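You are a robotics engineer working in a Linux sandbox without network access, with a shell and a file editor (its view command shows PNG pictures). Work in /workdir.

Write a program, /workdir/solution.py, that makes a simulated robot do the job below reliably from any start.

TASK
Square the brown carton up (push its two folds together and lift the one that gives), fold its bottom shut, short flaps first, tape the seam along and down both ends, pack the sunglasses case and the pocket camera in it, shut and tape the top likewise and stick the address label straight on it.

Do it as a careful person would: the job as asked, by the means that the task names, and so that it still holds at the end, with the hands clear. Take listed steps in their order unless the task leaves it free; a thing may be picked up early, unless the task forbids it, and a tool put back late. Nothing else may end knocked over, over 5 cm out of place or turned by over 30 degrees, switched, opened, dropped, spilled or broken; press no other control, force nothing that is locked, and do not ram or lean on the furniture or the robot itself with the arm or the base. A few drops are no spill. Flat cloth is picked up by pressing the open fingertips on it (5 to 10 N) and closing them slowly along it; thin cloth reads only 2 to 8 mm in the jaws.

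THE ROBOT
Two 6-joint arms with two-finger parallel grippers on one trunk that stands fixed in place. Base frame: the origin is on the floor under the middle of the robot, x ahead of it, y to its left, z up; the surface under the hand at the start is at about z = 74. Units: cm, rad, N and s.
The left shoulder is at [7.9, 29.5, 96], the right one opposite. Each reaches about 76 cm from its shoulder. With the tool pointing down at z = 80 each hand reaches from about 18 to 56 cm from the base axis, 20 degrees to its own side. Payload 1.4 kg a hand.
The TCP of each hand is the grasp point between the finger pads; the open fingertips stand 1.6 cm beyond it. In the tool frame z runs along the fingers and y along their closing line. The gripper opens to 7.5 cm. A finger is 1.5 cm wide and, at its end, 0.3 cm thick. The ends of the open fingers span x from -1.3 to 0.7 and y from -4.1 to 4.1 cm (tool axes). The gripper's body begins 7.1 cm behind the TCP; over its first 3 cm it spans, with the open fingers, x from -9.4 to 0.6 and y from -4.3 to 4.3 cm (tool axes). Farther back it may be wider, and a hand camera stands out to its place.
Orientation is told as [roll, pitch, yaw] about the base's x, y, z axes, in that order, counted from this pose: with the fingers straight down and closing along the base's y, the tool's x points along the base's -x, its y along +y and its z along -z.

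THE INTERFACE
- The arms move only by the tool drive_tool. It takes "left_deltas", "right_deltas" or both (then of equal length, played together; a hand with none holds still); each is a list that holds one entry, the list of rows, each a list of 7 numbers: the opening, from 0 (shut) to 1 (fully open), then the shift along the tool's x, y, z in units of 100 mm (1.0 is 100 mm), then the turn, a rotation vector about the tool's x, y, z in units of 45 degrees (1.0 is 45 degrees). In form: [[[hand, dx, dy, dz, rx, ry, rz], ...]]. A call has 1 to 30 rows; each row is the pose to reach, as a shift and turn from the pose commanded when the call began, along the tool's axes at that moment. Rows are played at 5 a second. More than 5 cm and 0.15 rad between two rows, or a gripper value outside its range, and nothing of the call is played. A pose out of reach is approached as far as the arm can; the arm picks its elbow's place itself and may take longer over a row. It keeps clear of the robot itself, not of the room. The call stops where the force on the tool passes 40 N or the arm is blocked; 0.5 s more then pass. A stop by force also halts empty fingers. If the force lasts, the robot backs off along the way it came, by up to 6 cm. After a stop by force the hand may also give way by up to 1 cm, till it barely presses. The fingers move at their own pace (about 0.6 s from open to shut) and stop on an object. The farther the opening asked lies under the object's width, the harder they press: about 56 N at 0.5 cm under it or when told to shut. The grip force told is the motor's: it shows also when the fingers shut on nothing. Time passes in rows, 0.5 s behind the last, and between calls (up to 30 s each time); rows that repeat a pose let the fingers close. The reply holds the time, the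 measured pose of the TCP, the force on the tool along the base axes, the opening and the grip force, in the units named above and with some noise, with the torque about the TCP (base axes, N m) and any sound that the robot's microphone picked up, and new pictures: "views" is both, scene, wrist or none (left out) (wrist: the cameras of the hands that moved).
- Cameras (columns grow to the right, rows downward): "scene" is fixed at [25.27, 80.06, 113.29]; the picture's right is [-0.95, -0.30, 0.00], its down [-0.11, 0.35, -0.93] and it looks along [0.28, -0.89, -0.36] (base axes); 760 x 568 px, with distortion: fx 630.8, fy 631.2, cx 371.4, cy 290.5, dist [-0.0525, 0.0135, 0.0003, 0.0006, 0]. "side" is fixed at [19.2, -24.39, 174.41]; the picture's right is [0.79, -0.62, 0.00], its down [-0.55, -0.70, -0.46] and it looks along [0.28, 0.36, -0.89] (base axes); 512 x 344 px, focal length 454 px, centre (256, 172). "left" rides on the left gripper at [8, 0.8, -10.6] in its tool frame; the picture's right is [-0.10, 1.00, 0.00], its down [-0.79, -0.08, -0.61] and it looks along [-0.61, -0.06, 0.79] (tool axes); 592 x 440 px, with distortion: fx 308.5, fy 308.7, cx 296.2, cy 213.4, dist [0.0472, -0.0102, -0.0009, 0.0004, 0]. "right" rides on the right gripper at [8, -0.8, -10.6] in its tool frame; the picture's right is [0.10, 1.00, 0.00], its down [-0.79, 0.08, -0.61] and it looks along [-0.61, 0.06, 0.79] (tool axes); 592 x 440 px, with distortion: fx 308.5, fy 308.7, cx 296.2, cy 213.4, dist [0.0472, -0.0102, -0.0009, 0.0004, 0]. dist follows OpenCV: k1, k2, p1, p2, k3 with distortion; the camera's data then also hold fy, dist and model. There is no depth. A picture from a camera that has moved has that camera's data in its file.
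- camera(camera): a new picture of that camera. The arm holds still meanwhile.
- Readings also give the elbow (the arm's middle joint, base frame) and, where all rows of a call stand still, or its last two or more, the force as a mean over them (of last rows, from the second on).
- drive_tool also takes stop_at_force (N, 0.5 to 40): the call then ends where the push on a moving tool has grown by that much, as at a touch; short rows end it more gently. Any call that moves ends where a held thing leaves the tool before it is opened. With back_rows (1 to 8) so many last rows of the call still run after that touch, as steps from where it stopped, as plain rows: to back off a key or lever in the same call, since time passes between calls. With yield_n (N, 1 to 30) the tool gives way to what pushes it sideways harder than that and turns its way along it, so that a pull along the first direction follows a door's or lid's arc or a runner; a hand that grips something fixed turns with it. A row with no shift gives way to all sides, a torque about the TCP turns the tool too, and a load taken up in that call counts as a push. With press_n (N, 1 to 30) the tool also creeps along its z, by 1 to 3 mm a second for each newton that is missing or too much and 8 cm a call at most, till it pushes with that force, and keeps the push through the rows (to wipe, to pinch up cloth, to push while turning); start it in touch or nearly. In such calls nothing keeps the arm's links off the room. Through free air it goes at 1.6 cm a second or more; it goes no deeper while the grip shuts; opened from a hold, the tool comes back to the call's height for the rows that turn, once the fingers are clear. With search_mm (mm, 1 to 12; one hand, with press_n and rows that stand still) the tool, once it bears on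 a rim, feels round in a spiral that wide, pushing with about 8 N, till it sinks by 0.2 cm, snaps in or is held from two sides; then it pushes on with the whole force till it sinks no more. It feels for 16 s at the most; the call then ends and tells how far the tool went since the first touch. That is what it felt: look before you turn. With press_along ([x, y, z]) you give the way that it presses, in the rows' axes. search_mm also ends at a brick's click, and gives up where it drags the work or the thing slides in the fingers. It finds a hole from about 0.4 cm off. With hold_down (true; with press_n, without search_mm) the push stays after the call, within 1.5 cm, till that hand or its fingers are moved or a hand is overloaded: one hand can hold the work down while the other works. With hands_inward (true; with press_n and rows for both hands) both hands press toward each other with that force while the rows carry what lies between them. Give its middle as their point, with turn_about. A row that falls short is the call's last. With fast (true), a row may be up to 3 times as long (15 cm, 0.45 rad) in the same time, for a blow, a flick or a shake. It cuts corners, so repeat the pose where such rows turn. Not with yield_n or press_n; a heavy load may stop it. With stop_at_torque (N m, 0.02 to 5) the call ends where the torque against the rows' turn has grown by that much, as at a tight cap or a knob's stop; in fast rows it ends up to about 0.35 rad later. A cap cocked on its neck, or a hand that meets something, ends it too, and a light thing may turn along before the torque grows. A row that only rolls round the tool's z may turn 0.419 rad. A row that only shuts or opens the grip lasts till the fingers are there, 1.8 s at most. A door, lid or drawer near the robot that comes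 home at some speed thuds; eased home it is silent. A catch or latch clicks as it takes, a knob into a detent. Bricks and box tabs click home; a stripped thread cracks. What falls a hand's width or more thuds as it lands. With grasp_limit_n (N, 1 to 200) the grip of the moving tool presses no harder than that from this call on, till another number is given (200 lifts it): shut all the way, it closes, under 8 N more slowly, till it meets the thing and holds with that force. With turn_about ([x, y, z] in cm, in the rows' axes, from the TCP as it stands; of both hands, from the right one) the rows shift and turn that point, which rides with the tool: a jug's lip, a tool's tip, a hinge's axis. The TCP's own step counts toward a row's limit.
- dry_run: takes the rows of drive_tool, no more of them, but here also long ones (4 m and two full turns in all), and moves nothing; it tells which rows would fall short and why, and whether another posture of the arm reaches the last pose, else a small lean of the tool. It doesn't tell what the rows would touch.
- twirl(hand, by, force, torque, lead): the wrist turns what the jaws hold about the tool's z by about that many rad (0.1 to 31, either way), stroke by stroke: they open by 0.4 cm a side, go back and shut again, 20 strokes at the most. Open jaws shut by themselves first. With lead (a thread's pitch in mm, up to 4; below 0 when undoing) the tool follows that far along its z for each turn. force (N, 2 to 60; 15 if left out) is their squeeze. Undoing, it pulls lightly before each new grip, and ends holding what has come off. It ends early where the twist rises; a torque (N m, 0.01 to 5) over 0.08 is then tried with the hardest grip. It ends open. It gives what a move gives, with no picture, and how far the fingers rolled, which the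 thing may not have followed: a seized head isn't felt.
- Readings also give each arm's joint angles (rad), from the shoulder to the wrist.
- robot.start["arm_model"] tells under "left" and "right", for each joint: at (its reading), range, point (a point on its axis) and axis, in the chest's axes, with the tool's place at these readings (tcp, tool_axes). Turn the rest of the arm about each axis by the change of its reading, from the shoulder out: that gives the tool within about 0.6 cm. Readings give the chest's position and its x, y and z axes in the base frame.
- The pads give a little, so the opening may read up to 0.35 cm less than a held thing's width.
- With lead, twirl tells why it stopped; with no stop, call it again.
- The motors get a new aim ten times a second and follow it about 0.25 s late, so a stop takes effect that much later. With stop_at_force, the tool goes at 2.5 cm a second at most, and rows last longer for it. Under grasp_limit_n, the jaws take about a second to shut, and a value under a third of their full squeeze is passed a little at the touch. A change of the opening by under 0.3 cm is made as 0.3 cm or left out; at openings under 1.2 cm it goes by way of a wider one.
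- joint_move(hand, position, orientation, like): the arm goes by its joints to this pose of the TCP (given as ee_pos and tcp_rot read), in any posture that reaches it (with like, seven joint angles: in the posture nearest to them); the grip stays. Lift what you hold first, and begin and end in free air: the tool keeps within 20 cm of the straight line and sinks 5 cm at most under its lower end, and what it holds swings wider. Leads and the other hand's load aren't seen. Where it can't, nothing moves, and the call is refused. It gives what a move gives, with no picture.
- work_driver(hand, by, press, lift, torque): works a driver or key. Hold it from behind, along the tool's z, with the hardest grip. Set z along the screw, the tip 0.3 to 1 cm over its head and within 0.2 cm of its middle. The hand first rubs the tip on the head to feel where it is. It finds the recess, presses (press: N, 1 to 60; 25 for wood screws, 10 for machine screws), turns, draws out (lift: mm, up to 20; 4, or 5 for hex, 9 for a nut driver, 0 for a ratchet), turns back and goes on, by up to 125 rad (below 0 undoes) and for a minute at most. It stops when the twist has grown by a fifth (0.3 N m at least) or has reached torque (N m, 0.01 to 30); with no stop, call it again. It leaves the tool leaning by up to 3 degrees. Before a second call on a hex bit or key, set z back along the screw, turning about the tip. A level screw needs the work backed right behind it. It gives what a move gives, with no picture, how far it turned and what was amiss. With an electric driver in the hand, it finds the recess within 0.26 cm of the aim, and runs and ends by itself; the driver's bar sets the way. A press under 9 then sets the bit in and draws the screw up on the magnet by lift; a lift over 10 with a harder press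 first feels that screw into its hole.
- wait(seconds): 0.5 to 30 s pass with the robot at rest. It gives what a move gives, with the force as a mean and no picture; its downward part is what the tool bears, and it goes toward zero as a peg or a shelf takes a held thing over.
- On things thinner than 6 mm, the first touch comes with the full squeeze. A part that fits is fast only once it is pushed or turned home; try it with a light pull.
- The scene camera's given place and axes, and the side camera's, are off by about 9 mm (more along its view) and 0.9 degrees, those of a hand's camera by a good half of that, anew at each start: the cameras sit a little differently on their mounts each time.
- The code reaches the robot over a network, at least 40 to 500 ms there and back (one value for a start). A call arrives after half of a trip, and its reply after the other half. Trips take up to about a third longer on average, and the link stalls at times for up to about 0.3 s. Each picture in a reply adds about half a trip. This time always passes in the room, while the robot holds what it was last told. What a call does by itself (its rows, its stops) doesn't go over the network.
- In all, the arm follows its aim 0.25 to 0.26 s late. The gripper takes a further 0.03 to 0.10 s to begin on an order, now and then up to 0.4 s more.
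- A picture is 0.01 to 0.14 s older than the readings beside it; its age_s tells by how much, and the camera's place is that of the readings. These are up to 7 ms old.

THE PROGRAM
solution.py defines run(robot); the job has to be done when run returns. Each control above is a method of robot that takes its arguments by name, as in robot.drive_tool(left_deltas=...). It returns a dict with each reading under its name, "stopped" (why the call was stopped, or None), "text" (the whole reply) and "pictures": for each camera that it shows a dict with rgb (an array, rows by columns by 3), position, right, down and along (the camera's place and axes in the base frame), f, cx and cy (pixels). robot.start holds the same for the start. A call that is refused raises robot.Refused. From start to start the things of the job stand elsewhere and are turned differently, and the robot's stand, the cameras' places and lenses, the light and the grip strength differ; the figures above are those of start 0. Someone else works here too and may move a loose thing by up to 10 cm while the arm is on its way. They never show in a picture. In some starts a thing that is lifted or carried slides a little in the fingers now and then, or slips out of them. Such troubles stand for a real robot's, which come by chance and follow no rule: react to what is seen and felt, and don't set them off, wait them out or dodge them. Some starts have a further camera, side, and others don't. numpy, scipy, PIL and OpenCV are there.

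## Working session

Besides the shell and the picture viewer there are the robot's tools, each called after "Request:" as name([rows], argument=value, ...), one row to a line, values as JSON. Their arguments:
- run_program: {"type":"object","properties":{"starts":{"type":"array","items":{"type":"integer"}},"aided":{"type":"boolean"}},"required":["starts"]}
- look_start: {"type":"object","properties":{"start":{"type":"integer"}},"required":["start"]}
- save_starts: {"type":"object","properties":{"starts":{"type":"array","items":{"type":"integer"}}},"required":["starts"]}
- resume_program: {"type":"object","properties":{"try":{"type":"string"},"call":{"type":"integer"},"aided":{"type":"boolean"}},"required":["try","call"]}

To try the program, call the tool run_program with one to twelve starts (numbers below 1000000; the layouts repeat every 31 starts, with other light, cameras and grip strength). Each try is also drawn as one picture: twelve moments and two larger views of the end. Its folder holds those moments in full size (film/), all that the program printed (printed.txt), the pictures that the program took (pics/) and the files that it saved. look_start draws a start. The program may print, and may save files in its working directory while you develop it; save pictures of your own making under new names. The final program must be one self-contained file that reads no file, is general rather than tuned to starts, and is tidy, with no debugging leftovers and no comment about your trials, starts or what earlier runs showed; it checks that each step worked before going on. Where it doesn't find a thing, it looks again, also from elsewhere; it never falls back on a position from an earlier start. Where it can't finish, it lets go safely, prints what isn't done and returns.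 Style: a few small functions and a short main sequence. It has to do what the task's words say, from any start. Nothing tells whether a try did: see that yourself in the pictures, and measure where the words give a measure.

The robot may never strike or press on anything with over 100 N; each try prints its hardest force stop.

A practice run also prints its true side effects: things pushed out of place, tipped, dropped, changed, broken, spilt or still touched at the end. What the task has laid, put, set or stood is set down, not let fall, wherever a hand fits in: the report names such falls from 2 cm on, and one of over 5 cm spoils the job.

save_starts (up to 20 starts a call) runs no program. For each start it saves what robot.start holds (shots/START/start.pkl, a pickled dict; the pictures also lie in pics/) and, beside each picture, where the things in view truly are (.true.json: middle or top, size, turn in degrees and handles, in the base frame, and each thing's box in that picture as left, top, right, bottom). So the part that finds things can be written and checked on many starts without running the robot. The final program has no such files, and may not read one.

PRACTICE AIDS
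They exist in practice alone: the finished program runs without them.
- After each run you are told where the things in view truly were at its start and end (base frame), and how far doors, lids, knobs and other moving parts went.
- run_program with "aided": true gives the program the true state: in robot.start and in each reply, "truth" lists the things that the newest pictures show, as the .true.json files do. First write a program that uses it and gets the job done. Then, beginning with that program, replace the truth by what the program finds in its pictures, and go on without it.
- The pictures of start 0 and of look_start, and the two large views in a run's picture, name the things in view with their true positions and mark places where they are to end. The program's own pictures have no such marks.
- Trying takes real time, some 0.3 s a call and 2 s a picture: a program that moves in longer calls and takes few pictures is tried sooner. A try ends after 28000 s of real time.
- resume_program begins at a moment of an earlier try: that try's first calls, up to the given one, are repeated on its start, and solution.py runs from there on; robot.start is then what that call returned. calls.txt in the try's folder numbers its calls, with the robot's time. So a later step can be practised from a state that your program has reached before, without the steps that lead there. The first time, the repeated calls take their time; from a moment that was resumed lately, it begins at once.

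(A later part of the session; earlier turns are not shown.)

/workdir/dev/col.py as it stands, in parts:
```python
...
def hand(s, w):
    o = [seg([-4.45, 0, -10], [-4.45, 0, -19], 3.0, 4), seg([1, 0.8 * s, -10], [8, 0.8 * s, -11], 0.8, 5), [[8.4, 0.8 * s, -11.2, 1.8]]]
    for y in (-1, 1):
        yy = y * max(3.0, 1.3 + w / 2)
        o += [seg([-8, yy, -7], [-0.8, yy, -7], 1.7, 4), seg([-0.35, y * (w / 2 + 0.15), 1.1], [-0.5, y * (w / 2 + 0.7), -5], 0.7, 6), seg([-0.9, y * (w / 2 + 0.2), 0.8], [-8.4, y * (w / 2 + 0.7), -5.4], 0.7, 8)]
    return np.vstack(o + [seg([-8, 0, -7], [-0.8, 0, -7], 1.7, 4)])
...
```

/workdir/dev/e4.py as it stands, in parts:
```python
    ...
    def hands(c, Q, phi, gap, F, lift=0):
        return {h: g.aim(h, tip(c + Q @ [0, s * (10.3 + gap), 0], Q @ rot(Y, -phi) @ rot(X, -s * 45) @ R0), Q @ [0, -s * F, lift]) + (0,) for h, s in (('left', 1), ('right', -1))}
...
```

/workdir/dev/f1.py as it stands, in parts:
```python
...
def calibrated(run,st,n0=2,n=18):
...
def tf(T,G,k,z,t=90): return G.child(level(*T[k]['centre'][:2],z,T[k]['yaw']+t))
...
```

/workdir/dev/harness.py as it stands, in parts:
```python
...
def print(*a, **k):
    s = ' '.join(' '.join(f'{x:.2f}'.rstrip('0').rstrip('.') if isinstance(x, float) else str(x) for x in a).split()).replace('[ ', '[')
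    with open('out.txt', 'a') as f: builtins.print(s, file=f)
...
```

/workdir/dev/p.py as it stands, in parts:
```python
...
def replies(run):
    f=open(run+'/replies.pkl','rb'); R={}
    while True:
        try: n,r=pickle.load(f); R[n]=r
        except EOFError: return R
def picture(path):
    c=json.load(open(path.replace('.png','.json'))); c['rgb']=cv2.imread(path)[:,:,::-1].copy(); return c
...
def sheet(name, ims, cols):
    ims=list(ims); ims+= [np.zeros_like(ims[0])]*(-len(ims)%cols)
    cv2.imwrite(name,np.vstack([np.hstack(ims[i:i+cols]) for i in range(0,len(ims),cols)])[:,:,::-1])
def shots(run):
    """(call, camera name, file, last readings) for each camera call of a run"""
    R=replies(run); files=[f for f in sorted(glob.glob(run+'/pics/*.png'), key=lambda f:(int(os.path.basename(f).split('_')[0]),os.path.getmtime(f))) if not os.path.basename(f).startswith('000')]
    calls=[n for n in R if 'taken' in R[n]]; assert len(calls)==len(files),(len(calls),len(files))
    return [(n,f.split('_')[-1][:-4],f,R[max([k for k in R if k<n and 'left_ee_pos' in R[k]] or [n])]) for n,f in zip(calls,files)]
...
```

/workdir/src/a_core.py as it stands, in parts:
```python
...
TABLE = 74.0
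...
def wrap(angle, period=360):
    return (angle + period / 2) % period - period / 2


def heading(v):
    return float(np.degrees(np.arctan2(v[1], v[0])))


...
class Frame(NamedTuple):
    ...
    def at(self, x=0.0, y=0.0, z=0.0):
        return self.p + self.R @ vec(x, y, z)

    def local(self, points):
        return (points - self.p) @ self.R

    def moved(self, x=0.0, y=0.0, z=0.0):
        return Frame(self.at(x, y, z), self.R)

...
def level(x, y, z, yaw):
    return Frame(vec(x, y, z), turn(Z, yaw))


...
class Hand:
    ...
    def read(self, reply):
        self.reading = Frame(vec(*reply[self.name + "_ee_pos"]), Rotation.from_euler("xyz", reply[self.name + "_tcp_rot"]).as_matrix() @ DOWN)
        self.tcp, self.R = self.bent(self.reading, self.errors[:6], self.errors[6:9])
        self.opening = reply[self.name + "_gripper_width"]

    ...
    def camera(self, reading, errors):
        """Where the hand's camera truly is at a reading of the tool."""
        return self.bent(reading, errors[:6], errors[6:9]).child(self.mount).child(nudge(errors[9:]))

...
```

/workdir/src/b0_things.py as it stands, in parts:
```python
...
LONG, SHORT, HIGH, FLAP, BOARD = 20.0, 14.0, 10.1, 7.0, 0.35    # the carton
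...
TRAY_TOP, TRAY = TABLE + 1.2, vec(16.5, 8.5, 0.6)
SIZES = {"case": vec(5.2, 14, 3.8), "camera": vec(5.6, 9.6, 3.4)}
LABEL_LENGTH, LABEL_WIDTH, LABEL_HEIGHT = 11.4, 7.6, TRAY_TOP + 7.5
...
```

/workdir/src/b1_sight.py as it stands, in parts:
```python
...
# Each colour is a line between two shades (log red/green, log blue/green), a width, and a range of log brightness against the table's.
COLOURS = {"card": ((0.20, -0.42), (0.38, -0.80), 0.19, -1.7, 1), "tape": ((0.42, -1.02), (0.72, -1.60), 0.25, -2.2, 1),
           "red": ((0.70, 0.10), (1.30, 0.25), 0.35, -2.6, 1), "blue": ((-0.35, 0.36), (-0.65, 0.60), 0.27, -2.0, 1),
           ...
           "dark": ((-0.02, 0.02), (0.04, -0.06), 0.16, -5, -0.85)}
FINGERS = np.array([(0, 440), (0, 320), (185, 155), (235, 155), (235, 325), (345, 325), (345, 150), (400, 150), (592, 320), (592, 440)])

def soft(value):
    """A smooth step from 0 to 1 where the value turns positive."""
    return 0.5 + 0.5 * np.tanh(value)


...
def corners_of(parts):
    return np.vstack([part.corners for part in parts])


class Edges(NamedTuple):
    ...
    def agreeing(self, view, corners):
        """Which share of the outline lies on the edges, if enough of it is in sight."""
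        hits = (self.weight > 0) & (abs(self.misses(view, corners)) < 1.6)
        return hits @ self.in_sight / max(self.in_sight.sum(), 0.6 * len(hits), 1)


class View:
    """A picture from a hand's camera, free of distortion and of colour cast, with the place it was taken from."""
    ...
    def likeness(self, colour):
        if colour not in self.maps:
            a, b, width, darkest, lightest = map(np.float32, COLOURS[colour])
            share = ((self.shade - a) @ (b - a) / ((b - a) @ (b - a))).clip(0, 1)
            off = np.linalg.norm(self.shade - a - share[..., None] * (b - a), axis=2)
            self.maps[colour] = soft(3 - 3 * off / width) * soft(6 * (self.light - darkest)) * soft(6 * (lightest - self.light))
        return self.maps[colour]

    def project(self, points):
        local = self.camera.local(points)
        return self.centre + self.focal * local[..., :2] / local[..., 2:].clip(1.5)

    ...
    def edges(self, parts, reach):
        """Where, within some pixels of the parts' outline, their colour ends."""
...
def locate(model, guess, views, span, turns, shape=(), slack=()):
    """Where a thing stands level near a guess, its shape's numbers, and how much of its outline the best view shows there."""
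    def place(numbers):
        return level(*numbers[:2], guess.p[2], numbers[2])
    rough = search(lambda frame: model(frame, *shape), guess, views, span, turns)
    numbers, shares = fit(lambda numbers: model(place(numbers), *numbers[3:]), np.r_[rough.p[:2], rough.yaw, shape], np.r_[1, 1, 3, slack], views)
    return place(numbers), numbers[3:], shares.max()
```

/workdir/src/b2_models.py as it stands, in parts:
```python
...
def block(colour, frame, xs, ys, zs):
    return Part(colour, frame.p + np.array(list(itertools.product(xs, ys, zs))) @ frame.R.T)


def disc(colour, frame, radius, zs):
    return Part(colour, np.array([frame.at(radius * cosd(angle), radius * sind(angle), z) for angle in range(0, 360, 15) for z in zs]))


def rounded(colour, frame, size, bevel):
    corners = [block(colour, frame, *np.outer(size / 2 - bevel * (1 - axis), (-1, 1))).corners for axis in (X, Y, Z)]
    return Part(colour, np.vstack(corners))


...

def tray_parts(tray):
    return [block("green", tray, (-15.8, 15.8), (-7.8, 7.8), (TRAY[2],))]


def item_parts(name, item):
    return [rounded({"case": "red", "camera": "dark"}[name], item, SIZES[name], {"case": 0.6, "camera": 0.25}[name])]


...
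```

```bash
cd /workdir && cat dev/harness.py dev/mk dev/x9.py dev/x10.py dev/x2.py dev/f1.py dev/p.py dev/c9.py dev/m.py dev/o
```

```text
# ======== dev harness
import builtins, pickle, base64, traceback
np.set_printoptions(precision=1, suppress=True, linewidth=250)
RESUME = None
QUIET = ()
def print(*a, **k):
    s = ' '.join(' '.join(f'{x:.2f}'.rstrip('0').rstrip('.') if isinstance(x, float) else str(x) for x in a).split()).replace('[ ', '[')
    with open('out.txt', 'a') as f: builtins.print(s, file=f)
def enc(o):
    if isinstance(o, tuple) and hasattr(o, '_fields'): return ('@', type(o).__name__, [enc(x) for x in o])
    if isinstance(o, dict): return {k: enc(v) for k, v in o.items()}
    if isinstance(o, (list, tuple)): return type(o)(enc(x) for x in o)
    return o
def dec(o):
    if isinstance(o, tuple) and len(o) == 3 and isinstance(o[0], str) and o[0] == '@': return globals()[o[1]](*[dec(x) for x in o[2]])
    if isinstance(o, dict): return {k: dec(v) for k, v in o.items()}
    if isinstance(o, (list, tuple)): return type(o)(dec(x) for x in o)
    return o
_call = Rig.call
def call(self, name, **kw):
    r = _call(self, name, **kw); self.n += 1
    self.T.update({t['name']: t for t in r.get('truth') or []}); self.fresh = {t['name'] for t in r.get('truth') or []}
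    if r.get('stopped') or 'out of reach' in r['text']: print(f'[{self.n}] STOP', r.get('stopped'), [l[:150] for l in r['text'].split('\n') if 'out of reach' in l])
    if r.get('heard') and r['heard'] != 'rip': print(f'[{self.n}] heard', r['heard'])
    if 'left_ee_pos' in r: self.last = r
    if not MOCK:
        with open('replies.pkl', 'ab') as f: pickle.dump((self.n, {k: v for k, v in r.items() if k != 'pictures'}), f)
        job = self.job
        with open('state.pkl', 'ab') as f: pickle.dump((self.n, enc(dict(T=self.T, hands=[{k: v for k, v in vars(h).items() if k != 'rig'} for h in self.hands], job={k: v for k, v in vars(job).items() if k not in ('rig', 'pictures')}))), f)
    return r
Rig.call = call; Rig.n = 0; Rig.last = {}; Rig.fresh = (); Rig.T = {}; MOCK = False
def brief(T):
    c = T.get('brown carton'); o = []
    if c: o.append(f"C{c['centre']}y{c['yaw']:.0f}t{c['tilt']}".replace(' ', ''))
    for n, t in sorted(T.items()):
        if 'now' in t and abs(t['now']) > 0.5 and n.split()[2:] not in (['back', 'wall'], ['right', 'wall']): o.append(''.join(w[0] for w in n.split()[2:]) + f"={t['now']:.0f}")
    return ' '.join(o)
def note(self, tag, *a):
    g = self.rig
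    if MOCK or tag in QUIET: return
    if tag == 'roll': return print(f'[{g.n}]', *a, gunerr(g), brief(g.T).split()[0], 'RIP' * ('rip' in (g.last.get('heard') or '')))
    print(f'[{g.n}]', tag, *a, *[f"{h.name[0].upper()}{h.p}e{h.way.p - h.p}" + (f'w{h.opening}' if h.way.grip == 0 and h.opening > 0.05 else '') for h in g.hands if not (resting(h) or h.aside)], gunerr(g), brief(g.T), 'RIP' * ('rip' in (g.last.get('heard') or '')))
def gunerr(g):
    h = g.left
    if norm(h.point) < 10 or 'blue tape gun' not in g.fresh: return ''
    return f"g{np.array(g.T['blue tape gun']['centre']) - (h.p - h.R @ GUN_AXES @ ROLLER)}"
def wall(T, k): return np.array(T['brown carton' + k]['centre'])
class TrueJob:
    note = note
    def __init__(s, robot):
        s.rig = Rig(robot); s.rig.job = s; s.rig.T = {t['name']: t for t in robot.start.get('truth') or []}
        if RESUME:
            s.rig.n, st = pickle.loads(base64.b64decode(RESUME)); st = dec(st); s.rig.T = {**st['T'], **s.rig.T}; vars(s).update(st['job'])
            for h, d in zip(s.rig.hands, st['hands']): vars(h).update(d)
            s.spots()
    def thing(s, k, z=TABLE, turn_by=90):
        t = s.rig.T[k]; return level(*t['centre'][:2], z, t['yaw'] + turn_by)
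    def survey(s):
        s.rig.travel({h: above(h, h.way, 103) for h in s.rig.hands})
        for swing, lean in ((20, 12), (-10, 12), (-40, 12), (-40, 22)):
            s.rig.travel({h: rest_way(h, swing, lean) for h in s.rig.hands}); s.snap('left', 'right')
        s.snap('scene')
        s.gun = s.gun_home = s.thing('blue tape gun', 78.1, 0); s.case = s.thing('sunglasses case', 77.1); s.camera = s.thing('pocket camera', 76.9); s.label = s.thing('address label', 82.7)
        s.tray = s.case.moved(4.5, 0, -2.5); s.edge = EDGES[LAYOUT(s)]; s.packed = []
        s.spots()
    def spots(s):
        s.spot, s.tape_spot = s.free_spot(0), s.free_spot(TAPING_YAW); print('spots', s.spot.p, s.tape_spot.p)
    def is_free(s, b, from_edge, from_tray):
        pts = np.array([[*b.at(i * 7.3, j * 10.3, 0.6), 0] for i in np.linspace(-1, 1, 7) for j in np.linspace(-1, 1, 9)])
        return b.p[0] >= s.edge + from_edge and clearance(pts, [(s.tray, vec(16.5, 8.5, 0.6))]) > from_tray
    def free_spot(s, yaw):
        x = max(36, s.edge + 8.5) if yaw == 0 else max(38.5, s.edge + 10.5)
        for y in np.arange(0, 20, 0.5):
            b = level(x, y, TABLE, yaw)
            if s.is_free(b, 0, 2.5): break
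        return b
    def blocks(s, but=None):
        B = [(s.tray, vec(16.5, 8.5, 0.6)), (s.label.moved(2.9, 0, -3.8), vec(5.4, 5.9, 3.75)), (s.label.moved(-2.85, 0, -0.15), vec(0.35, 4.8, 0.1))] + [(s.label, vec(5.7, 3.8, 0.1))] * (len(s.packed) < 2)
        if 'case' not in s.packed + [but]: B.append((s.case, vec(2.6, 7, 1.9)))
        if 'camera' not in s.packed + [but]: B.append((s.camera, vec(2.8, 4.8, 1.7)))
        if s.gun is not None: B += [*[(Frame(s.gun.at(4.1, 1), turn(Z, a)), vec(4.9, 2.7, 2.9)) for a in (0, 60, 120)], (s.gun.moved(-9.3, -1.7), vec(6, 1.1, 1.7)), (s.gun.moved(11, -3.5), vec(4.3, 2.8, 2.9))]
        return B
    def find_flat(s):
        T = s.rig.T
        if 'brown carton' in T: return s.thing('brown carton')
        w = T['brown carton back wall']; return level(*w['centre'][:2], TABLE, heading(-np.array(w['axis']))).moved(y=14)
    def find_gun(s):
        if MOCK: return s.gun
        s.gun = s.thing('blue tape gun', 78.1, 0); return s.gun
    def find_item(s, name):
        if not MOCK: setattr(s, name, s.thing({'case': 'sunglasses case', 'camera': 'pocket camera'}[name], 77))
        return getattr(s, name)
    def lab(s):
        t = s.rig.T['address label']; return f"{t['centre']} y{t['yaw']} t{t['tilt']} {t.get('foot_top_z')}"
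    def find_label(s):
        s.snap('left', 'right')
        if not MOCK: s.label = s.thing('address label', 82.7)
        return s.label
    def find_hanging_label(s, hand, guess):
        s.snap(hand.name)
        return guess
    def snap(s, *names):
        for c in names: s.rig.call('camera', camera=c)
    def find_lying(s):
        if MOCK: return s.carton
        s.snap('left', 'right'); T = s.rig.T; c = (wall(T, '') + wall(T, ' back wall')) / 2
        return level(*c[:2], TABLE, wrap(T['brown carton']['yaw'] + 90, 180))
    def find_upright(s):
        if MOCK: return s.carton
        s.snap('left', 'right'); T = s.rig.T; a, b = wall(T, ' left wall'), wall(T, ' right wall'); c = (a + b) / 2
        return level(*c[:2], c[2] + HIGH / 2, wrap(heading(a - b) - 90, 180))
EDGES = dict(enumerate([29.3, 24, 22, 24, 29.3, 26, 28, 30, 35, 28, 34.3, 29.3, 28.3, 30, 29.3, 24, 27, 29, 29.5, 22, 26, 29.8, 18, 30.5, 23, 23, 24, 26, 26, 17.5, 30]))
def LAYOUT(job):
    c = job.case.p[:2]; return int(np.argmin([norm(c - k) for k in CASES]))
def run(robot):
    job = TrueJob(robot)
    try: experiment(job)
    except Exception: print(traceback.format_exc()[-700:])
def step(job, f, *a):
    f(job, *a); job.note('== ' + f.__name__)
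CASES = [[64.2, -14.2], [37.5, -25.2], [41.4, -30.4], [43.6, -20.8], [47.9, -11.4], [48.9, -18.1], [39.1, -29.9], [50.4, -27.0], [49.9, -12.2], [58.1, -26.8], [56.9, -15.1], [55.7, -19.3], [44.8, -17.8], [47.8, -21.8], [50.3, -18.1], [49.8, -32.9], [36.1, -36.8], [41.4, -28.2], [45.6, -34.1], [42.2, -23.8], [47.6, -28.4], [54.8, -18.7], [41.8, -22.9], [56.6, -16.9], [49.4, -22.3], [52.4, -28.2], [39.4, -20.2], [38.5, -19.0], [37.7, -19.9], [37.4, -23.5], [55.3, -28.4]]
#!/usr/bin/env python3
# mk exp.py [run_prefix call]  -> solution.py (dev build)
import sys,glob,pickle,base64
s=''.join(open(f).read() for f in sorted(glob.glob('/workdir/src/*.py')))+open('/workdir/dev/harness.py').read()
if len(sys.argv)>2:
    f=open(sorted(glob.glob(f'/workdir/runs/{sys.argv[2]}*'))[-1]+'/state.pkl','rb')
    while True:
        st=pickle.load(f)
        if st[0]==int(sys.argv[3]): break
    s=s.replace('RESUME = None','RESUME = '+repr(base64.b64encode(pickle.dumps(st)).decode()))
open('/workdir/solution.py','w').write(s+open('/workdir/dev/'+sys.argv[1]).read())
def experiment(job):
    steps = [(square_up,), (stand_up, lambda: job.spot, lambda: FLAP), (fold_short_flaps,), (drag_to, lambda: job.tape_spot), (fold_long_flaps,), (shift_gun, lambda: parking_place(job)), (tape_seam,),
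             (turn_back,), (lay_on_side,), (stand_up, lambda: job.spot, lambda: 0.5), (drag_to, lambda: packing_spot(job)), (pack_both,), (drag_to, lambda: job.spot, lambda: 3), (fold_short_flaps,),
             (drag_to, lambda: job.tape_spot), (fold_long_flaps,), (tape_seam,), (shift_gun, lambda: job.gun_home), (stick_label,)]
    if not RESUME: job.survey(); job.done = 0
    while job.done < len(steps):
        f, *a = steps[job.done]; job.done += 1
        step(job, f, *[x() for x in a])
    job.snap('left', 'right')
def experiment(job):
    rig = job.rig
    rig.travel({h: above(h, h.way, 103) for h in rig.hands})
    rig.travel({h: rest_way(h) for h in rig.hands})
    views = take_views(rig, rig.hands)
    flat = search(flat_parts, level(45, 20, TABLE, 0), views, 18, range(-40, 41, 5))
    print('rough', flat.p, flat.yaw); views = []
    for hand in rig.hands:
        rig.travel({hand.other: rest_way(hand.other, 15)})
        for way in varied_viewpoints(hand, flat.at(0, -7), 9):
            rig.travel({hand: way}); views += take_views(rig, [hand])
        rig.travel({hand: rest_way(hand, 15)})
    flat, q = calibrate(rig, views, flat)
    print('flat', flat.p, flat.yaw, (q * 100).round()); print(*[h.errors for h in rig.hands])
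    for az, sl in ((0, 25), (0, 40), (-25, 35), (25, 35)):
        ways = {}
        for hand, pt in zip(rig.hands, (vec(45, 42, 78), vec(48, -25, 78))):
            w = viewing_way(pt, heading(pt - shoulder(hand.side)) + az, sl, 42)
            if safe_to_look(hand, w): ways[hand] = w
        if ways: rig.travel(ways); take_views(rig, list(ways))
    rig.travel({h: rest_way(h) for h in rig.hands}); take_views(rig, rig.hands)
def trial(job, lc, rc):
    rig, left, right = job.rig, job.rig.left, job.rig.right
    flat = job.find_flat(); across = flat.R[:, 1]
    def way(hand, lean, out, yaw):
        return Way(flat.at(-1, LONG / 2 if hand.side > 0 else -LONG / 2 - SHORT), flat.R @ turn(Z, yaw * hand.side) @ turn(Y, -out) @ turn(X, -hand.side * lean) @ DOWN, 0)
    ways = {left: way(left, *lc), right: way(right, *rc[:3])}; height = rc[3]
    beside = {hand: way.shifted(1.1 * hand.side * across) for hand, way in ways.items()}
    if left.p[2] > 95: approach(job, {hand: way.shifted(2.5 * Z) for hand, way in beside.items()}, 92)
    else: rig.move({hand: way.shifted(2.5 * Z) for hand, way in beside.items()}, hold=1, steer=0.8)
    rig.move({hand: way.shifted(-0.9 * Z) for hand, way in beside.items()}, step=1, hold=2)
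    zs = left.p[2] - 74, right.p[2] - 74
    ways = {hand: way.shifted((hand.p[2] - TABLE) * Z) for hand, way in ways.items()}
    for ahead in (-0.9, -0.3, 0.3):
        rig.move({left: ways[left].shifted(-ahead * across).pushing(-2 * across - 4 * Z), right: ways[right].shifted(ahead * across + height * Z).pushing(across)}, step=0.4, hold=1)
        right.bias = right.bias + 0.9 * right.miss()
    low, fold = ways[left]._replace(p=left.p), ways[right]._replace(p=right.p)
    def push(angle, newtons):
        top = fold.shifted(flat.R @ vec(0, 13.3 - 13.3 * cosd(angle), 13.3 * max(0, sind(angle) - 0.035)))
        line = newtons * unit(top.p - low.p)
        rig.move({left: low.pushing(line * (1, 1, 0) - 4 * Z), right: top.pushing(-line)}, step=0.7, hold=1)
        return norm(left.p - right.p)
    span = push(0, 7); out = [f'h{right.p[2] - 74 - zs[1]:.2f}']
    for F in (8, 14, 20, 26):
        if span < 31: out.append('slip'); break
        span = push(12, F); out.append(f"{rig.T['brown carton left wall']['now']:.0f}/{rig.T['brown carton']['tilt']}")
        if rig.T['brown carton left wall']['now'] > 5: break
    print(lc, rc, *zs, *out, span)
    push(4, 3)
    rig.move({hand: hand.way.pushing(ZERO).shifted(3 * Z + 0.5 * hand.side * across) for hand in rig.hands})
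def experiment(job):
    job.survey()
    for lc in ((19, 10, 0), (19, 10, 12), (19, 10, -12), (28, 10, 12), (12, 10, -12), (19, 25, 12)):
        for rc in ((0, 15, 0, 0.3), (6, 15, 0, 0.3), (12, 15, 0, 0.3), (19, 15, 12, 0.55)):
            trial(job, lc, rc)
from c9 import *
import functools
def calibrated(run,st,n0=2,n=18):
    rig,V=load_views(run,st); T=truths(run); S=col.scene(st%31); cache=run+'/errors.pkl'
    if os.path.exists(cache): E,fp=pickle.load(open(cache,'rb')); flat=Frame(*fp)
    else:
        flat,q=calibrate(rig,V[n0:n0+n],level(*S['c'][:2],TABLE,S['yaw'])); E=[h.errors for h in rig.hands]; pickle.dump((E,tuple(flat)),open(cache,'wb'))
    for h,e in zip(rig.hands,E): h.errors=e
    for v in V: v.camera=v.hand.camera(v.reading,v.hand.errors)
    G=flat.child(level(*S['c'][:2],TABLE,S['yaw']).inverse()); G=Frame(flat.p-vec(*S['c'][:2],TABLE),np.eye(3))
    return rig,V,{**S['T'],**T},G
def tf(T,G,k,z,t=90): return G.child(level(*T[k]['centre'][:2],z,T[k]['yaw']+t))
if __name__=='__main__':
    ims=[]
    for st in (0,8,10,14,29):
        rig,V,T,G=calibrated(f'/workdir/runs/060_start{st}',st); A=V[20:-2]; print('==',st,G.p)
        case=tf(T,G,'sunglasses case',77.1)
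        things={'gun':(gun_parts,tf(T,G,'blue tape gun',GUN_HEIGHT,0),1),'case':(functools.partial(item_parts,'case'),case,-1),'camera':(functools.partial(item_parts,'camera'),tf(T,G,'pocket camera',76.9),-1),
                'label':(label_parts,tf(T,G,'address label',LABEL_HEIGHT),-1),'tray':(tray_parts,case.moved(4.5,0,-2.5),-1)}
        for name,(model,true,side) in things.items():
            o=[]
            for v in [v for v in A if v.hand.side==side]:
                f,_,q=locate(model,true.moved(3,-2),[v],10,range(-30,31,10)); o.append(f'{true.local(f.p)[:2]}{wrap(f.yaw-true.yaw):.0f} q{q*100:.0f}')
            print(f'{name:7}',' | '.join(o))
        for side in (1,-1):
            v=[v for v in A if v.hand.side==side][0]; im=v.rgb.copy()
            for name,(model,true,s) in things.items():
                if s==side:
                    f=locate(model,true,[v],1,[0])[0]; P=model(f); E=v.edges(P,3)
                    for p,w,q in zip(v.project(E.mix@corners_of(P)),E.weight,E.pixel):
                        cv2.circle(im,tuple(np.int32(p*16).tolist()),16,(0,255,0) if w>0 else (255,0,0),-1,cv2.LINE_AA,4)
            ims.append(im[:260])
    sheet('/workdir/tmp/m.png',ims[:9],3)
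# helpers for offline perception work
from m import *
import json, pickle, os, cv2
def replies(run):
    f=open(run+'/replies.pkl','rb'); R={}
    while True:
        try: n,r=pickle.load(f); R[n]=r
        except EOFError: return R
def picture(path):
    c=json.load(open(path.replace('.png','.json'))); c['rgb']=cv2.imread(path)[:,:,::-1].copy(); return c
def camframe(c): return Frame(np.array(c['position'],float), Rotation.from_matrix(np.column_stack([c['right'],c['down'],c['along']])).as_matrix())
def toolframe(r,name): return Frame(np.array(r[name+'_ee_pos']), Rotation.from_euler('xyz', r[name+'_tcp_rot']).as_matrix() @ DOWN)
def draw(view, E=None, parts=None, camera=None, s=2):
    im=cv2.resize(view.rgb,None,fx=s,fy=s,interpolation=cv2.INTER_CUBIC)
    def dot(p,c): cv2.circle(im,tuple(np.int32(((np.clip(p,-1e4,1e4)+0.5)*s-0.5)*16).tolist()),16,c,-1,cv2.LINE_AA,4)
    if parts:
        for col in {p.colour for p in parts}:
            for p in view.outline(parts,col,camera)[2]: dot(p,(0,255,255))
    if E is not None:
        for p,w in zip(E.pixel,E.weight):
            if w>0: dot(p,(255,0,255))
    return im
def sheet(name, ims, cols):
    ims=list(ims); ims+= [np.zeros_like(ims[0])]*(-len(ims)%cols)
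    cv2.imwrite(name,np.vstack([np.hstack(ims[i:i+cols]) for i in range(0,len(ims),cols)])[:,:,::-1])
def shots(run):
    """(call, camera name, file, last readings) for each camera call of a run"""
    R=replies(run); files=[f for f in sorted(glob.glob(run+'/pics/*.png'), key=lambda f:(int(os.path.basename(f).split('_')[0]),os.path.getmtime(f))) if not os.path.basename(f).startswith('000')]
    calls=[n for n in R if 'taken' in R[n]]; assert len(calls)==len(files),(len(calls),len(files))
    return [(n,f.split('_')[-1][:-4],f,R[max([k for k in R if k<n and 'left_ee_pos' in R[k]] or [n])]) for n,f in zip(calls,files)]
def truths(run):
    T={}
    for r in replies(run).values(): T.update({t['name']:t for t in r.get('truth') or []})
    return T
from p import *
import time, types
class Robot:
    def __init__(s,st): s.start=pickle.load(open(f'/workdir/shots/{st%31}/start.pkl','rb'))
def load_views(run,st):
    rig=Rig(Robot(st)); return rig,[View(rig.hands[name=='right'],picture(f)) for n,name,f,r in shots(run) if name!='scene']
def tips(rig):
    W=[(0,Way(vec(42,30,74),tool(-90,19,90))),(1,Way(vec(42,-5,74),tool(90,19,-90))),(1,Way(vec(43,0,95),tool(90,40))),(1,Way(vec(48,-25,77),tool(90,-13))),(0,Way(vec(38,40,77),tool(-55,0,180)))]
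    return np.array([rig.hands[i].bent(Frame(w.p-w.R@FINGERTIP,w.R),rig.hands[i].errors[:6],rig.hands[i].errors[6:9]).at(*FINGERTIP)-w.p for i,w in W])
if __name__=='__main__':
  np.set_printoptions(precision=2); rng=np.random.default_rng(0)
  for st in (15,26):
    rig,V=load_views(f'/workdir/runs/059_start{st}',st); T=col.scene(st); V=V[8:]; f0=level(*T['c'][:2]+(1,-1),TABLE,T['yaw']+2)
    print(st,'truth',T['c'],T['yaw']); ref=None
    for k in (26,9,9,9):
        for h in rig.hands: h.errors=np.zeros(15)
        S=[v for s in (1,-1) for v in rng.permutation([v for v in V if v.hand.side==s])[:k]]
        for v in S: v.camera=v.hand.camera(v.reading,v.hand.errors)
        t=time.time(); flat,q=calibrate(rig,S,f0); tp=tips(rig); ref=tp if ref is None else ref
        print(k,f'{time.time()-t:.0f}s',flat.p[:2],round(flat.yaw,1),'q',q.min().round(2),'tip dev',np.linalg.norm(tp-ref,axis=1), *([h.errors for h in rig.hands]+[tp.ravel()] if k==26 else []))
import sys,glob; sys.path.insert(0,'/workdir/dev'); import col, numpy as np
_M={}; exec(''.join(open(f).read() for f in sorted(glob.glob('/workdir/src/*.py'))),_M); globals().update({k:v for k,v in _M.items() if k[0]!='_'})
np.set_printoptions(precision=1, suppress=True, linewidth=250)
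def margin(side,p,R): return arm_joints(side,p-R@FINGERTIP,R)
#!/bin/bash
d=$(ls -d /workdir/runs/* | tail -1); echo $d; cat $d/out.txt | sed 's/ bbf=90//; s/ fbf=90//; s/ lbf=90//; s/ rbf=90//; s/ lw=90//' | cut -c1-${1:-220}
```

```bash
cd /workdir/dev && cat > f4.py <<'E'
from f1 import *
ims=[]
for st in (0,8,10,14,29):
    rig,V,T,G=calibrated(f'/workdir/runs/060_start{st}',st); A=[v for v in V[20:-2] if v.hand.side<0]
    for v in A[:2]:
        c=v.project(tf(T,G,'sunglasses case',77.1).at(2)).astype(int); x0=np.clip(c[0]-150,0,292); y0=np.clip(c[1]-100,0,240)
        cut=lambda a:a[y0:y0+200,x0:x0+300]
        L=np.uint8(np.clip((v.light+2)/2.5,0,1)*255); 
        ims+=[cut(v.rgb),cut(cv2.applyColorMap(L,cv2.COLORMAP_TURBO)[:,:,::-1])]
sheet('/workdir/tmp/m.png',ims,4)
E
python3 f4.py && echo ok
```

```text
ok
```

View /workdir/tmp/m.png

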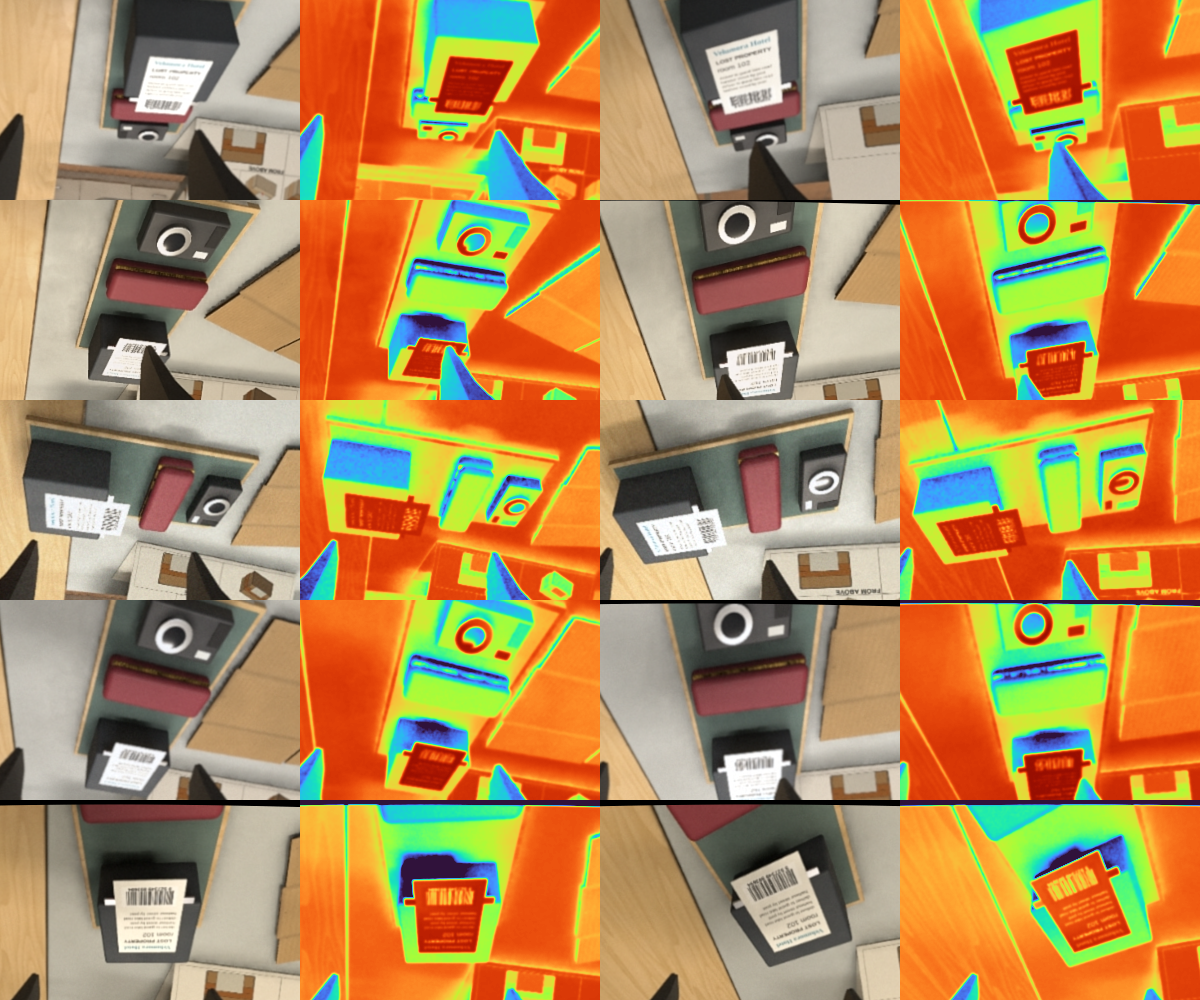

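```bash
cd /workdir && python3 - <<'E'
import re
p='src/b1_sight.py'; s=open(p).read()
a=s.index('COLOURS = {'); b=s.index('FINGERS = ')
s=s[:a]+'''COLOURS = {"card": ((0.20, -0.42), (0.38, -0.80), 0.19, -1.7, 1), "tape": ((0.38, -0.74), (0.72, -1.60), 0.22, -2.2, 1),
           "red": ((0.60, 0.10), (1.30, 0.25), 0.35, -2.6, 1), "blue": ((-0.35, 0.36), (-0.65, 0.60), 0.27, -2.0, 1),
           "green": ((-0.18, -0.03), (-0.36, -0.10), 0.13, -1.7, 1), "white": ((-0.03, 0.06), (0.06, -0.12), 0.16, -0.25, 1),
           "dark": ((-0.02, 0.06), (0.05, -0.08), 0.14, -5, -0.35)}
'''+s[b:]
s=s.replace('''            self.maps[colour] = soft(3 - 3 * off / width) * soft(6 * (self.light - darkest)) * soft(6 * (lightest - self.light))
''','''            likeness = soft(3 - 3 * off / width) * soft(6 * (self.light - darkest)) * soft(6 * (lightest - self.light))
            printed = colour == "white"
            self.maps[colour] = cv2.morphologyEx(likeness, cv2.MORPH_CLOSE, np.ones((7, 7))) if printed else likeness
''')
open(p,'w').write(s)
E
cd dev && cat > f5.py <<'E'
from f1 import *
np.set_printoptions(precision=2)
def cam(f,hx,hy,top,rx,ry,rz,r): return [block('dark',f,(-hx,hx),(-hy,hy),(-1.7,top)),disc('white',f.moved(rx,ry),r,(rz,))]
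def lab(f,x0,x1,hy,z,lz): return [block('white',f,(-5.7,5.7),(-3.8,3.8),(lz,)),block('dark',f,(x0,x1),(-hy,hy),(-7.5,z))]
ims=[]
for st in (0,8,10,14,29):
    rig,V,T,G=calibrated(f'/workdir/runs/060_start{st}',st); A=[v for v in V[2:] if v.hand.side<0]
    case=tf(T,G,'sunglasses case',77.1); f,_,q=locate(functools.partial(item_parts,'case'),case,A,1,[0]); print(st,'case',case.local(f.p),round(f.yaw-case.yaw,1),q.round(2))
    for m,true,sh,sl in ((cam,tf(T,G,'pocket camera',76.9),(2.7,4.7,1.0,0,-1.3,1.7,2.0),[.3]*7),(lab,tf(T,G,'address label',LABEL_HEIGHT),(-3.2,8.3,5.9,-.2,0),[.4]*5)):
        f,n,q=locate(m,true,A,1,[0],sh,sl); print('  ',true.local(f.p),round(f.yaw-true.yaw,1),n,q.round(2))
        v=max(A,key=lambda v:v.edges(m(f,*n),3).agreeing(v,corners_of(m(f,*n)))); P=m(f,*n); E=v.edges(P,3); im=cv2.resize(v.rgb,None,fx=2,fy=2)
        for p,w in zip(v.project(E.mix@corners_of(P)),E.weight): cv2.circle(im,tuple(np.int32((p*2+.5)*16).tolist()),20,(0,255,0) if w>0 else (255,0,0),-1,cv2.LINE_AA,4)
        c=(v.project(f.p)*2).astype(int); x0=np.clip(c[0]-150,0,884); y0=np.clip(c[1]-150,0,580); ims.append(im[y0:y0+300,x0:x0+300])
sheet('/workdir/tmp/m.png',ims[::2]+ims[1::2],5)
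E
python3 f5.py
```

```text
0 case [-0.38 -0.08  0.  ] -3.9 0.6
   [-1.28 -0.1   0.  ] 1.2 [ 1.28  4.64  1.17  0.25 -1.28  2.26  3.26] 0.59
   [0.65 0.02 0.  ] 1.0 [-2.95  8.38  6.   -0.3   0.36] 0.82
8 case [-0.78 -0.27  0.  ] 0.8 1.0
   [ 0.67 -0.35  0.  ] 0.4 [ 3.42  4.98  0.27 -1.13 -1.26  1.27  1.98] 0.91
   [-0.87 -0.06  0.  ] 1.6 [-2.42  9.08  5.99 -1.   -0.15] 0.92
10 case [ 0.27 -0.92  0.  ] 0.9 0.9
   [-0.14 -0.08  0.  ] -0.5 [ 2.77  4.83 -0.37  0.22 -1.31  1.75  1.99] 0.81
   [ 0.35 -0.69  0.  ] -0.1 [-2.68  8.26  5.96 -0.56 -0.3 ] 0.68
14 case [-0.15 -0.1   0.  ] 0.0 1.0
   [ 0.45 -0.23  0.  ] 0.3 [ 3.73  4.88  0.7  -0.59 -1.2   1.58  2.01] 0.9
   [-0.32 -0.14  0.  ] -0.3 [-2.25  8.53  5.89 -0.14  0.12] 0.79
29 case [-0.84  0.13  0.  ] -5.0 0.33
   [-1.22 -0.71  0.  ] 0.0 [ 2.7  4.7  1.   0.  -1.3  1.7  2. ] 0.0
   [-0.91 -0.08  0.  ] -0.7 [-2.7   8.9   6.09 -1.24 -0.41] 0.91
```

View /workdir/tmp/m.png

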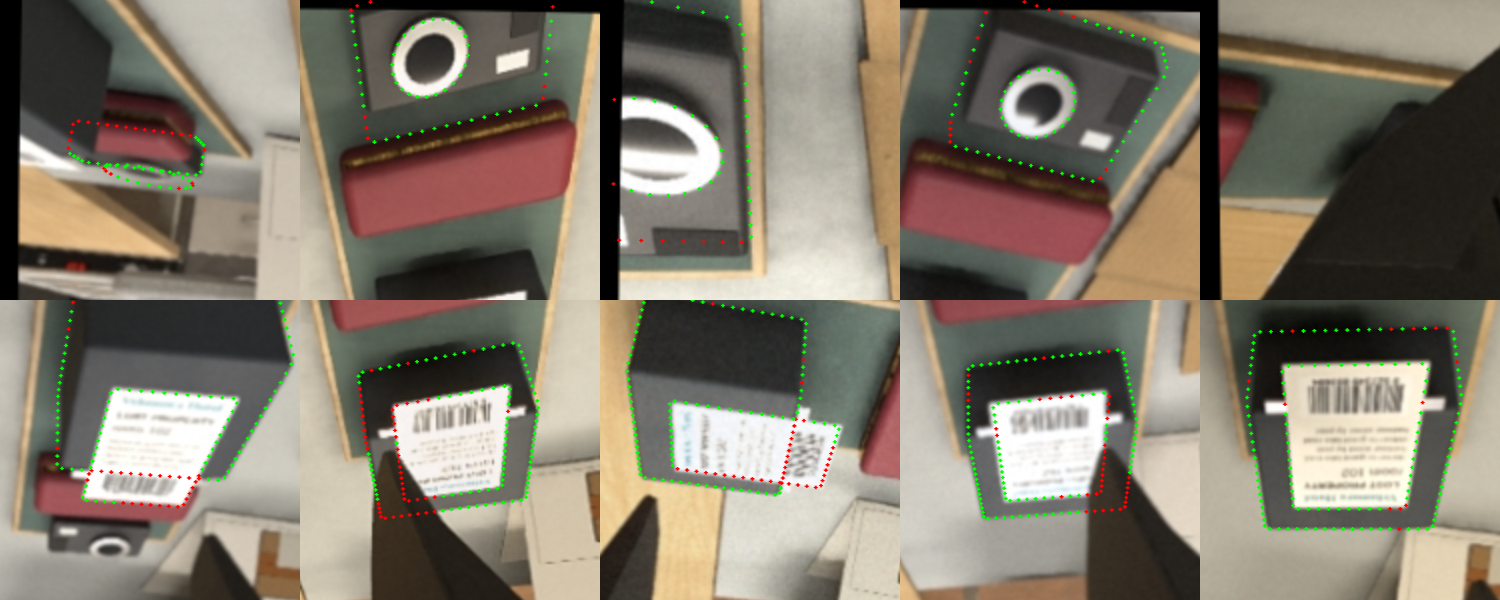

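```bash
cd /workdir && python3 - <<'E'
p='src/b2_models.py'; s=open(p).read()
a=s.index('def item_parts')
s=s[:a]+'''def case_parts(case):
    return [rounded("red", case, SIZES["case"], 0.6)]


def camera_parts(camera):
    """The pocket camera's body, lens ring and flash."""
    return [block("dark", camera, (-2.7, 2.7), (-4.7, 4.7), (-1.7, 0.7)), disc("white", camera.moved(0, -1.3), 2.0, (1.6,)),
            block("white", camera, (0.6, 1.6), (2.05, 3.75), (0.8,))]


def label_parts(label):
    return [block("white", label, (-LABEL_LENGTH / 2, LABEL_LENGTH / 2), (-LABEL_WIDTH / 2, LABEL_WIDTH / 2), (0,))]


def feeder_parts(label):
    return label_parts(label) + [block("dark", label, (-2.9, 8.4), (-5.9, 5.9), (-7.5, -0.2))]


def on_tray(tray):
    """Where to begin looking for the case, the pocket camera and the label."""
    return {"case": tray.moved(-4.5, 0, 2.5), "camera": tray.moved(-12.8, 0, 2.3), "label": tray.moved(7.3, 0, 8.1)}


def tray_parts(tray):
    things = on_tray(tray)
    return [block("green", tray, (-15.8, 15.8), (-7.8, 7.8), (TRAY[2],))] + case_parts(things["case"]) + feeder_parts(things["label"])
'''
s=s.replace('''def tray_parts(tray):
    return [block("green", tray, (-15.8, 15.8), (-7.8, 7.8), (TRAY[2],))]


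''','')
open(p,'w').write(s)
p='src/b1_sight.py'; s=open(p).read()
s=s.replace('"dark": ((-0.02, 0.06), (0.05, -0.08), 0.14, -5, -0.35)','"dark": ((0.0, 0.06), (0.05, -0.08), 0.10, -5, -0.35)')
open(p,'w').write(s)
E
cd dev && cat > f5.py <<'E'
from f1 import *
for st in (0,8,10,14,29):
    rig,V,T,G=calibrated(f'/workdir/runs/060_start{st}',st); A=[v for v in V[20:-2] if v.hand.side<0]
    case=tf(T,G,'sunglasses case',77.1); cam=tf(T,G,'pocket camera',76.9); lab=tf(T,G,'address label',LABEL_HEIGHT); print('==',st,case.local(cam.p),case.local(lab.p))
    t=time.time(); tray,_,q=locate(tray_parts,level(48,-22,74.6,0),A[:2],16,range(0,360,10)); print('tray',case.local(tray.p),round(wrap(tray.yaw-case.yaw)),q.round(2),round(time.time()-t))
    for m,true in ((case_parts,case),(camera_parts,cam),(feeder_parts,lab)):
        o=[]
        for v in A:
            f,_,q=locate(m,true.moved(3,-2),[v],10,range(-30,31,10)); o.append(f'{true.local(f.p)[:2]}{wrap(f.yaw-true.yaw):.0f} q{q*100:.0f}')
        print(m.__name__[:4],' | '.join(o))
E
python3 f5.py; ls /workdir/runs | sed -n 38,62p | tr '\n' ' '
```

```text
== 0 [-8.3 -0.1 -0.2] [11.8  0.1  5.6]
tray [ 4.9 -0.2 -2.5] 1 0.75 2
case [-0.7 -0.4]-11 q44 | [-1.6 -0.2]0 q27 | [-0.2 -0.1]-4 q53
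came [ 0.7 -0.1]1 q60 | [12.9 -2.2]19 q22 | [0.3 0.2]-3 q63
feed [0.6 0. ]1 q79 | [ 0.6 -0. ]1 q84 | [0.5 0.1]1 q79
== 8 [-8.3  0.1 -0.2] [11.8 -0.   5.6]
tray [ 3.7 -0.2 -2.5] 0 0.65 2
case [-0.9 -0.3]1 q82 | [-0.8 -0.4]1 q80 | [-0.7 -0.5]0 q100
came [-0.7 -0.4]1 q91 | [-0.5 -0.4]-5 q75 | [-0.6 -0.5]0 q77
feed [-0.7 -0.4]2 q52 | [-0.8 -0.2]0 q74 | [-1.  -0.6]1 q65
== 10 [-8.3  0.  -0.2] [11.8 -0.   5.6]
tray [ 4.7 -0.8 -2.5] 1 0.57 2
case [ 0.1 -1. ]3 q73 | [ 0.3 -1. ]-0 q95 | [ 0.4 -0.8]1 q88
came [-0.4 -1. ]-28 q27 | [ 0.4 -0.9]-0 q82 | [ 0.9 -1.1]1 q68
feed [ 0.1 -1.1]1 q52 | [ 0. -1.]0 q55 | [ 0.4 -1. ]1 q63
== 14 [-8.3 -0.  -0.2] [11.8  0.1  5.6]
tray [ 4.3 -0.2 -2.5] 0 0.77 2
case [-0.2 -0.1]1 q97 | [-0.2 -0.3]1 q93 | [-0.2 -0.2]-0 q98
came [-0.1 -0.1]-0 q87 | [-0.1 -0.2]-0 q75 | [-0.2 -0.2]0 q87
feed [ 0.1 -0.3]1 q70 | [ 0.3 -0.3]0 q87 | [ 0.3 -0.5]1 q64
== 29 [-8.3  0.  -0.2] [11.8 -0.1  5.6]
tray [ 3.3  0.  -2.5] -1 0.63 2
case [-1.2  0.1]-0 q61 | [-1.1  0.1]-0 q44 | [-1.2 -0.4]-1 q72
came [ 5.4 -6.9]-2 q0 | [ 2.3 -4.4]10 q1 | [-0.3  9.2]21 q0
feed [-1.3 -0. ]-1 q73 | [-1.1  0. ]-1 q75 | [-1.2 -0.4]-1 q81
040_start15 041_start15 042_start15 043_start15 044_start15 045_start15 046_start15 047_start15 048_start15 049_start15 050_start15 051_start15 052_start15 053_start15 054_start15 055_start15 056_start15 057_start0 057_start14 058_start3 059_start15 059_start26 059_start3 060_start0 060_start10 
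```

```bash
cd /workdir/dev && cat > f6.py <<'E'
from f1 import *
rig,_,_,G=calibrated('/workdir/runs/059_start15',15,8,52); print(G.p)
ims=[]; seen=set()
for rn in sys.argv[1:]:
    run=f'/workdir/runs/{rn}_start15'; R=replies(run); S=shots(run); T={}
    for a,b in zip(S,S[1:]):
        if (a[1],b[1])!=('left','right') or b[0]!=a[0]+1: continue
        T={}
        for k in sorted(R):
            if k<=b[0]: T.update({t['name']:t for t in R[k].get('truth') or []})
        if 'brown carton left wall' not in T or abs(a[3]['left_ee_pos'][2]-107)>3: continue
        w=lambda k:np.array(T['brown carton'+k]['centre']); c=(w(' left wall')+w(' right wall'))/2
        now={n[13:]:t['now'] for n,t in T.items() if 'now' in t}
        if now.get('left wall',0)<45: continue
        V=[View(rig.hands[i],picture(x[2])) for i,x in enumerate((a,b))]
        if abs(w('')[2]-w(' back wall')[2])>7:
            c=(w('')+w(' back wall'))/2; true=level(*c[:2],TABLE,wrap(T['brown carton']['yaw']+90,180)); model=lying_parts; foot=FLAP if now.get('front bottom flap',0)<45 else .5; ang=[0]*4
        else:
            foot=FLAP if c[2]>83 else .5; true=level(*c[:2],TABLE+foot+HIGH,wrap(heading(w(' left wall')-w(' right wall'))-90,180)); model=carton_parts; e='bottom' if foot>1 else 'top'
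            sh=sorted([now.get(f'{k} {e} flap',0) for k in ('left','right')])[::-1]; ang=sh+[now.get(f'{k} {e} flap',0) for k in ('front','back')]
        m=lambda f,*s:model(f,foot,*s); t=time.time()
        f,n,q=locate(m,true.moved(3,-2),V,8,range(-15,16,5),[0]+[round(x/10)*10 for x in ang],[4]+[8]*4)
        print(rn,a[0],model.__name__[:3],true.local(f.p-G.p)[:2],round(f.yaw-true.yaw,1),n.round(),'true',round(now['left wall']-90),np.round(ang),q.round(2),round(time.time()-t,1))
        for v in V:
            P=m(f,*n); E=v.edges(P,3); im=v.rgb.copy()
            for p,wt in zip(v.project(E.mix@corners_of(P)),E.weight): cv2.circle(im,tuple(np.int32(np.clip(p,-999,999)*16).tolist()),24,(0,255,0) if wt>0 else (255,0,0),-1,cv2.LINE_AA,4)
            ims.append(cv2.resize(im,None,fx=.5,fy=.5,interpolation=cv2.INTER_AREA))
sheet('/workdir/tmp/m.png',ims[:24],6)
E
python3 f6.py 040 042 046 050 054
```

```text
[0.2 0.1 0. ]Traceback (most recent call last):
  File "/workdir/dev/f6.py", line 5, in <module>
    run=f'/workdir/runs/{rn}_start15'; R=replies(run); S=shots(run); T={}
                                                         ~~~~~^^^^^
  File "/workdir/dev/p.py", line 29, in shots
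    calls=[n for n in R if 'taken' in R[n]]; assert len(calls)==len(files),(len(calls),len(files))
                                                    ^^^^^^^^^^^^^^^^^^^^^^
AssertionError: (4, 5)
```

```bash
cd /workdir/dev && for r in 040 042 046 050 054; do echo $r $(ls ../runs/${r}_start15/pics/*.png | xargs -n1 basename | tr '\n' ' '); python3 -c "
from p import *
R=replies('/workdir/runs/${r}_start15'); print([n for n in R if 'taken' in R[n]], min(R), max(R))"; done
```

```text
040 009_side.png 012_left.png 013_right.png 014_scene.png 015_side.png
[9, 10, 11, 12] 7 110
042 171_right.png 172_scene.png 203_right.png 204_scene.png 240_left.png 241_right.png 242_scene.png
[135, 136, 164, 165, 198, 199, 200] 122 200
046 281_left.png 282_right.png 283_scene.png
[231, 232, 233] 208 233
050 303_right.png 325_right.png 412_left.png 413_right.png 414_scene.png
[249, 269, 350, 351, 352] 231 352
054 432_right.png 433_scene.png 461_right.png 462_scene.png 493_left.png 494_right.png 495_scene.png
[365, 366, 393, 394, 424, 425, 426] 352 438
```

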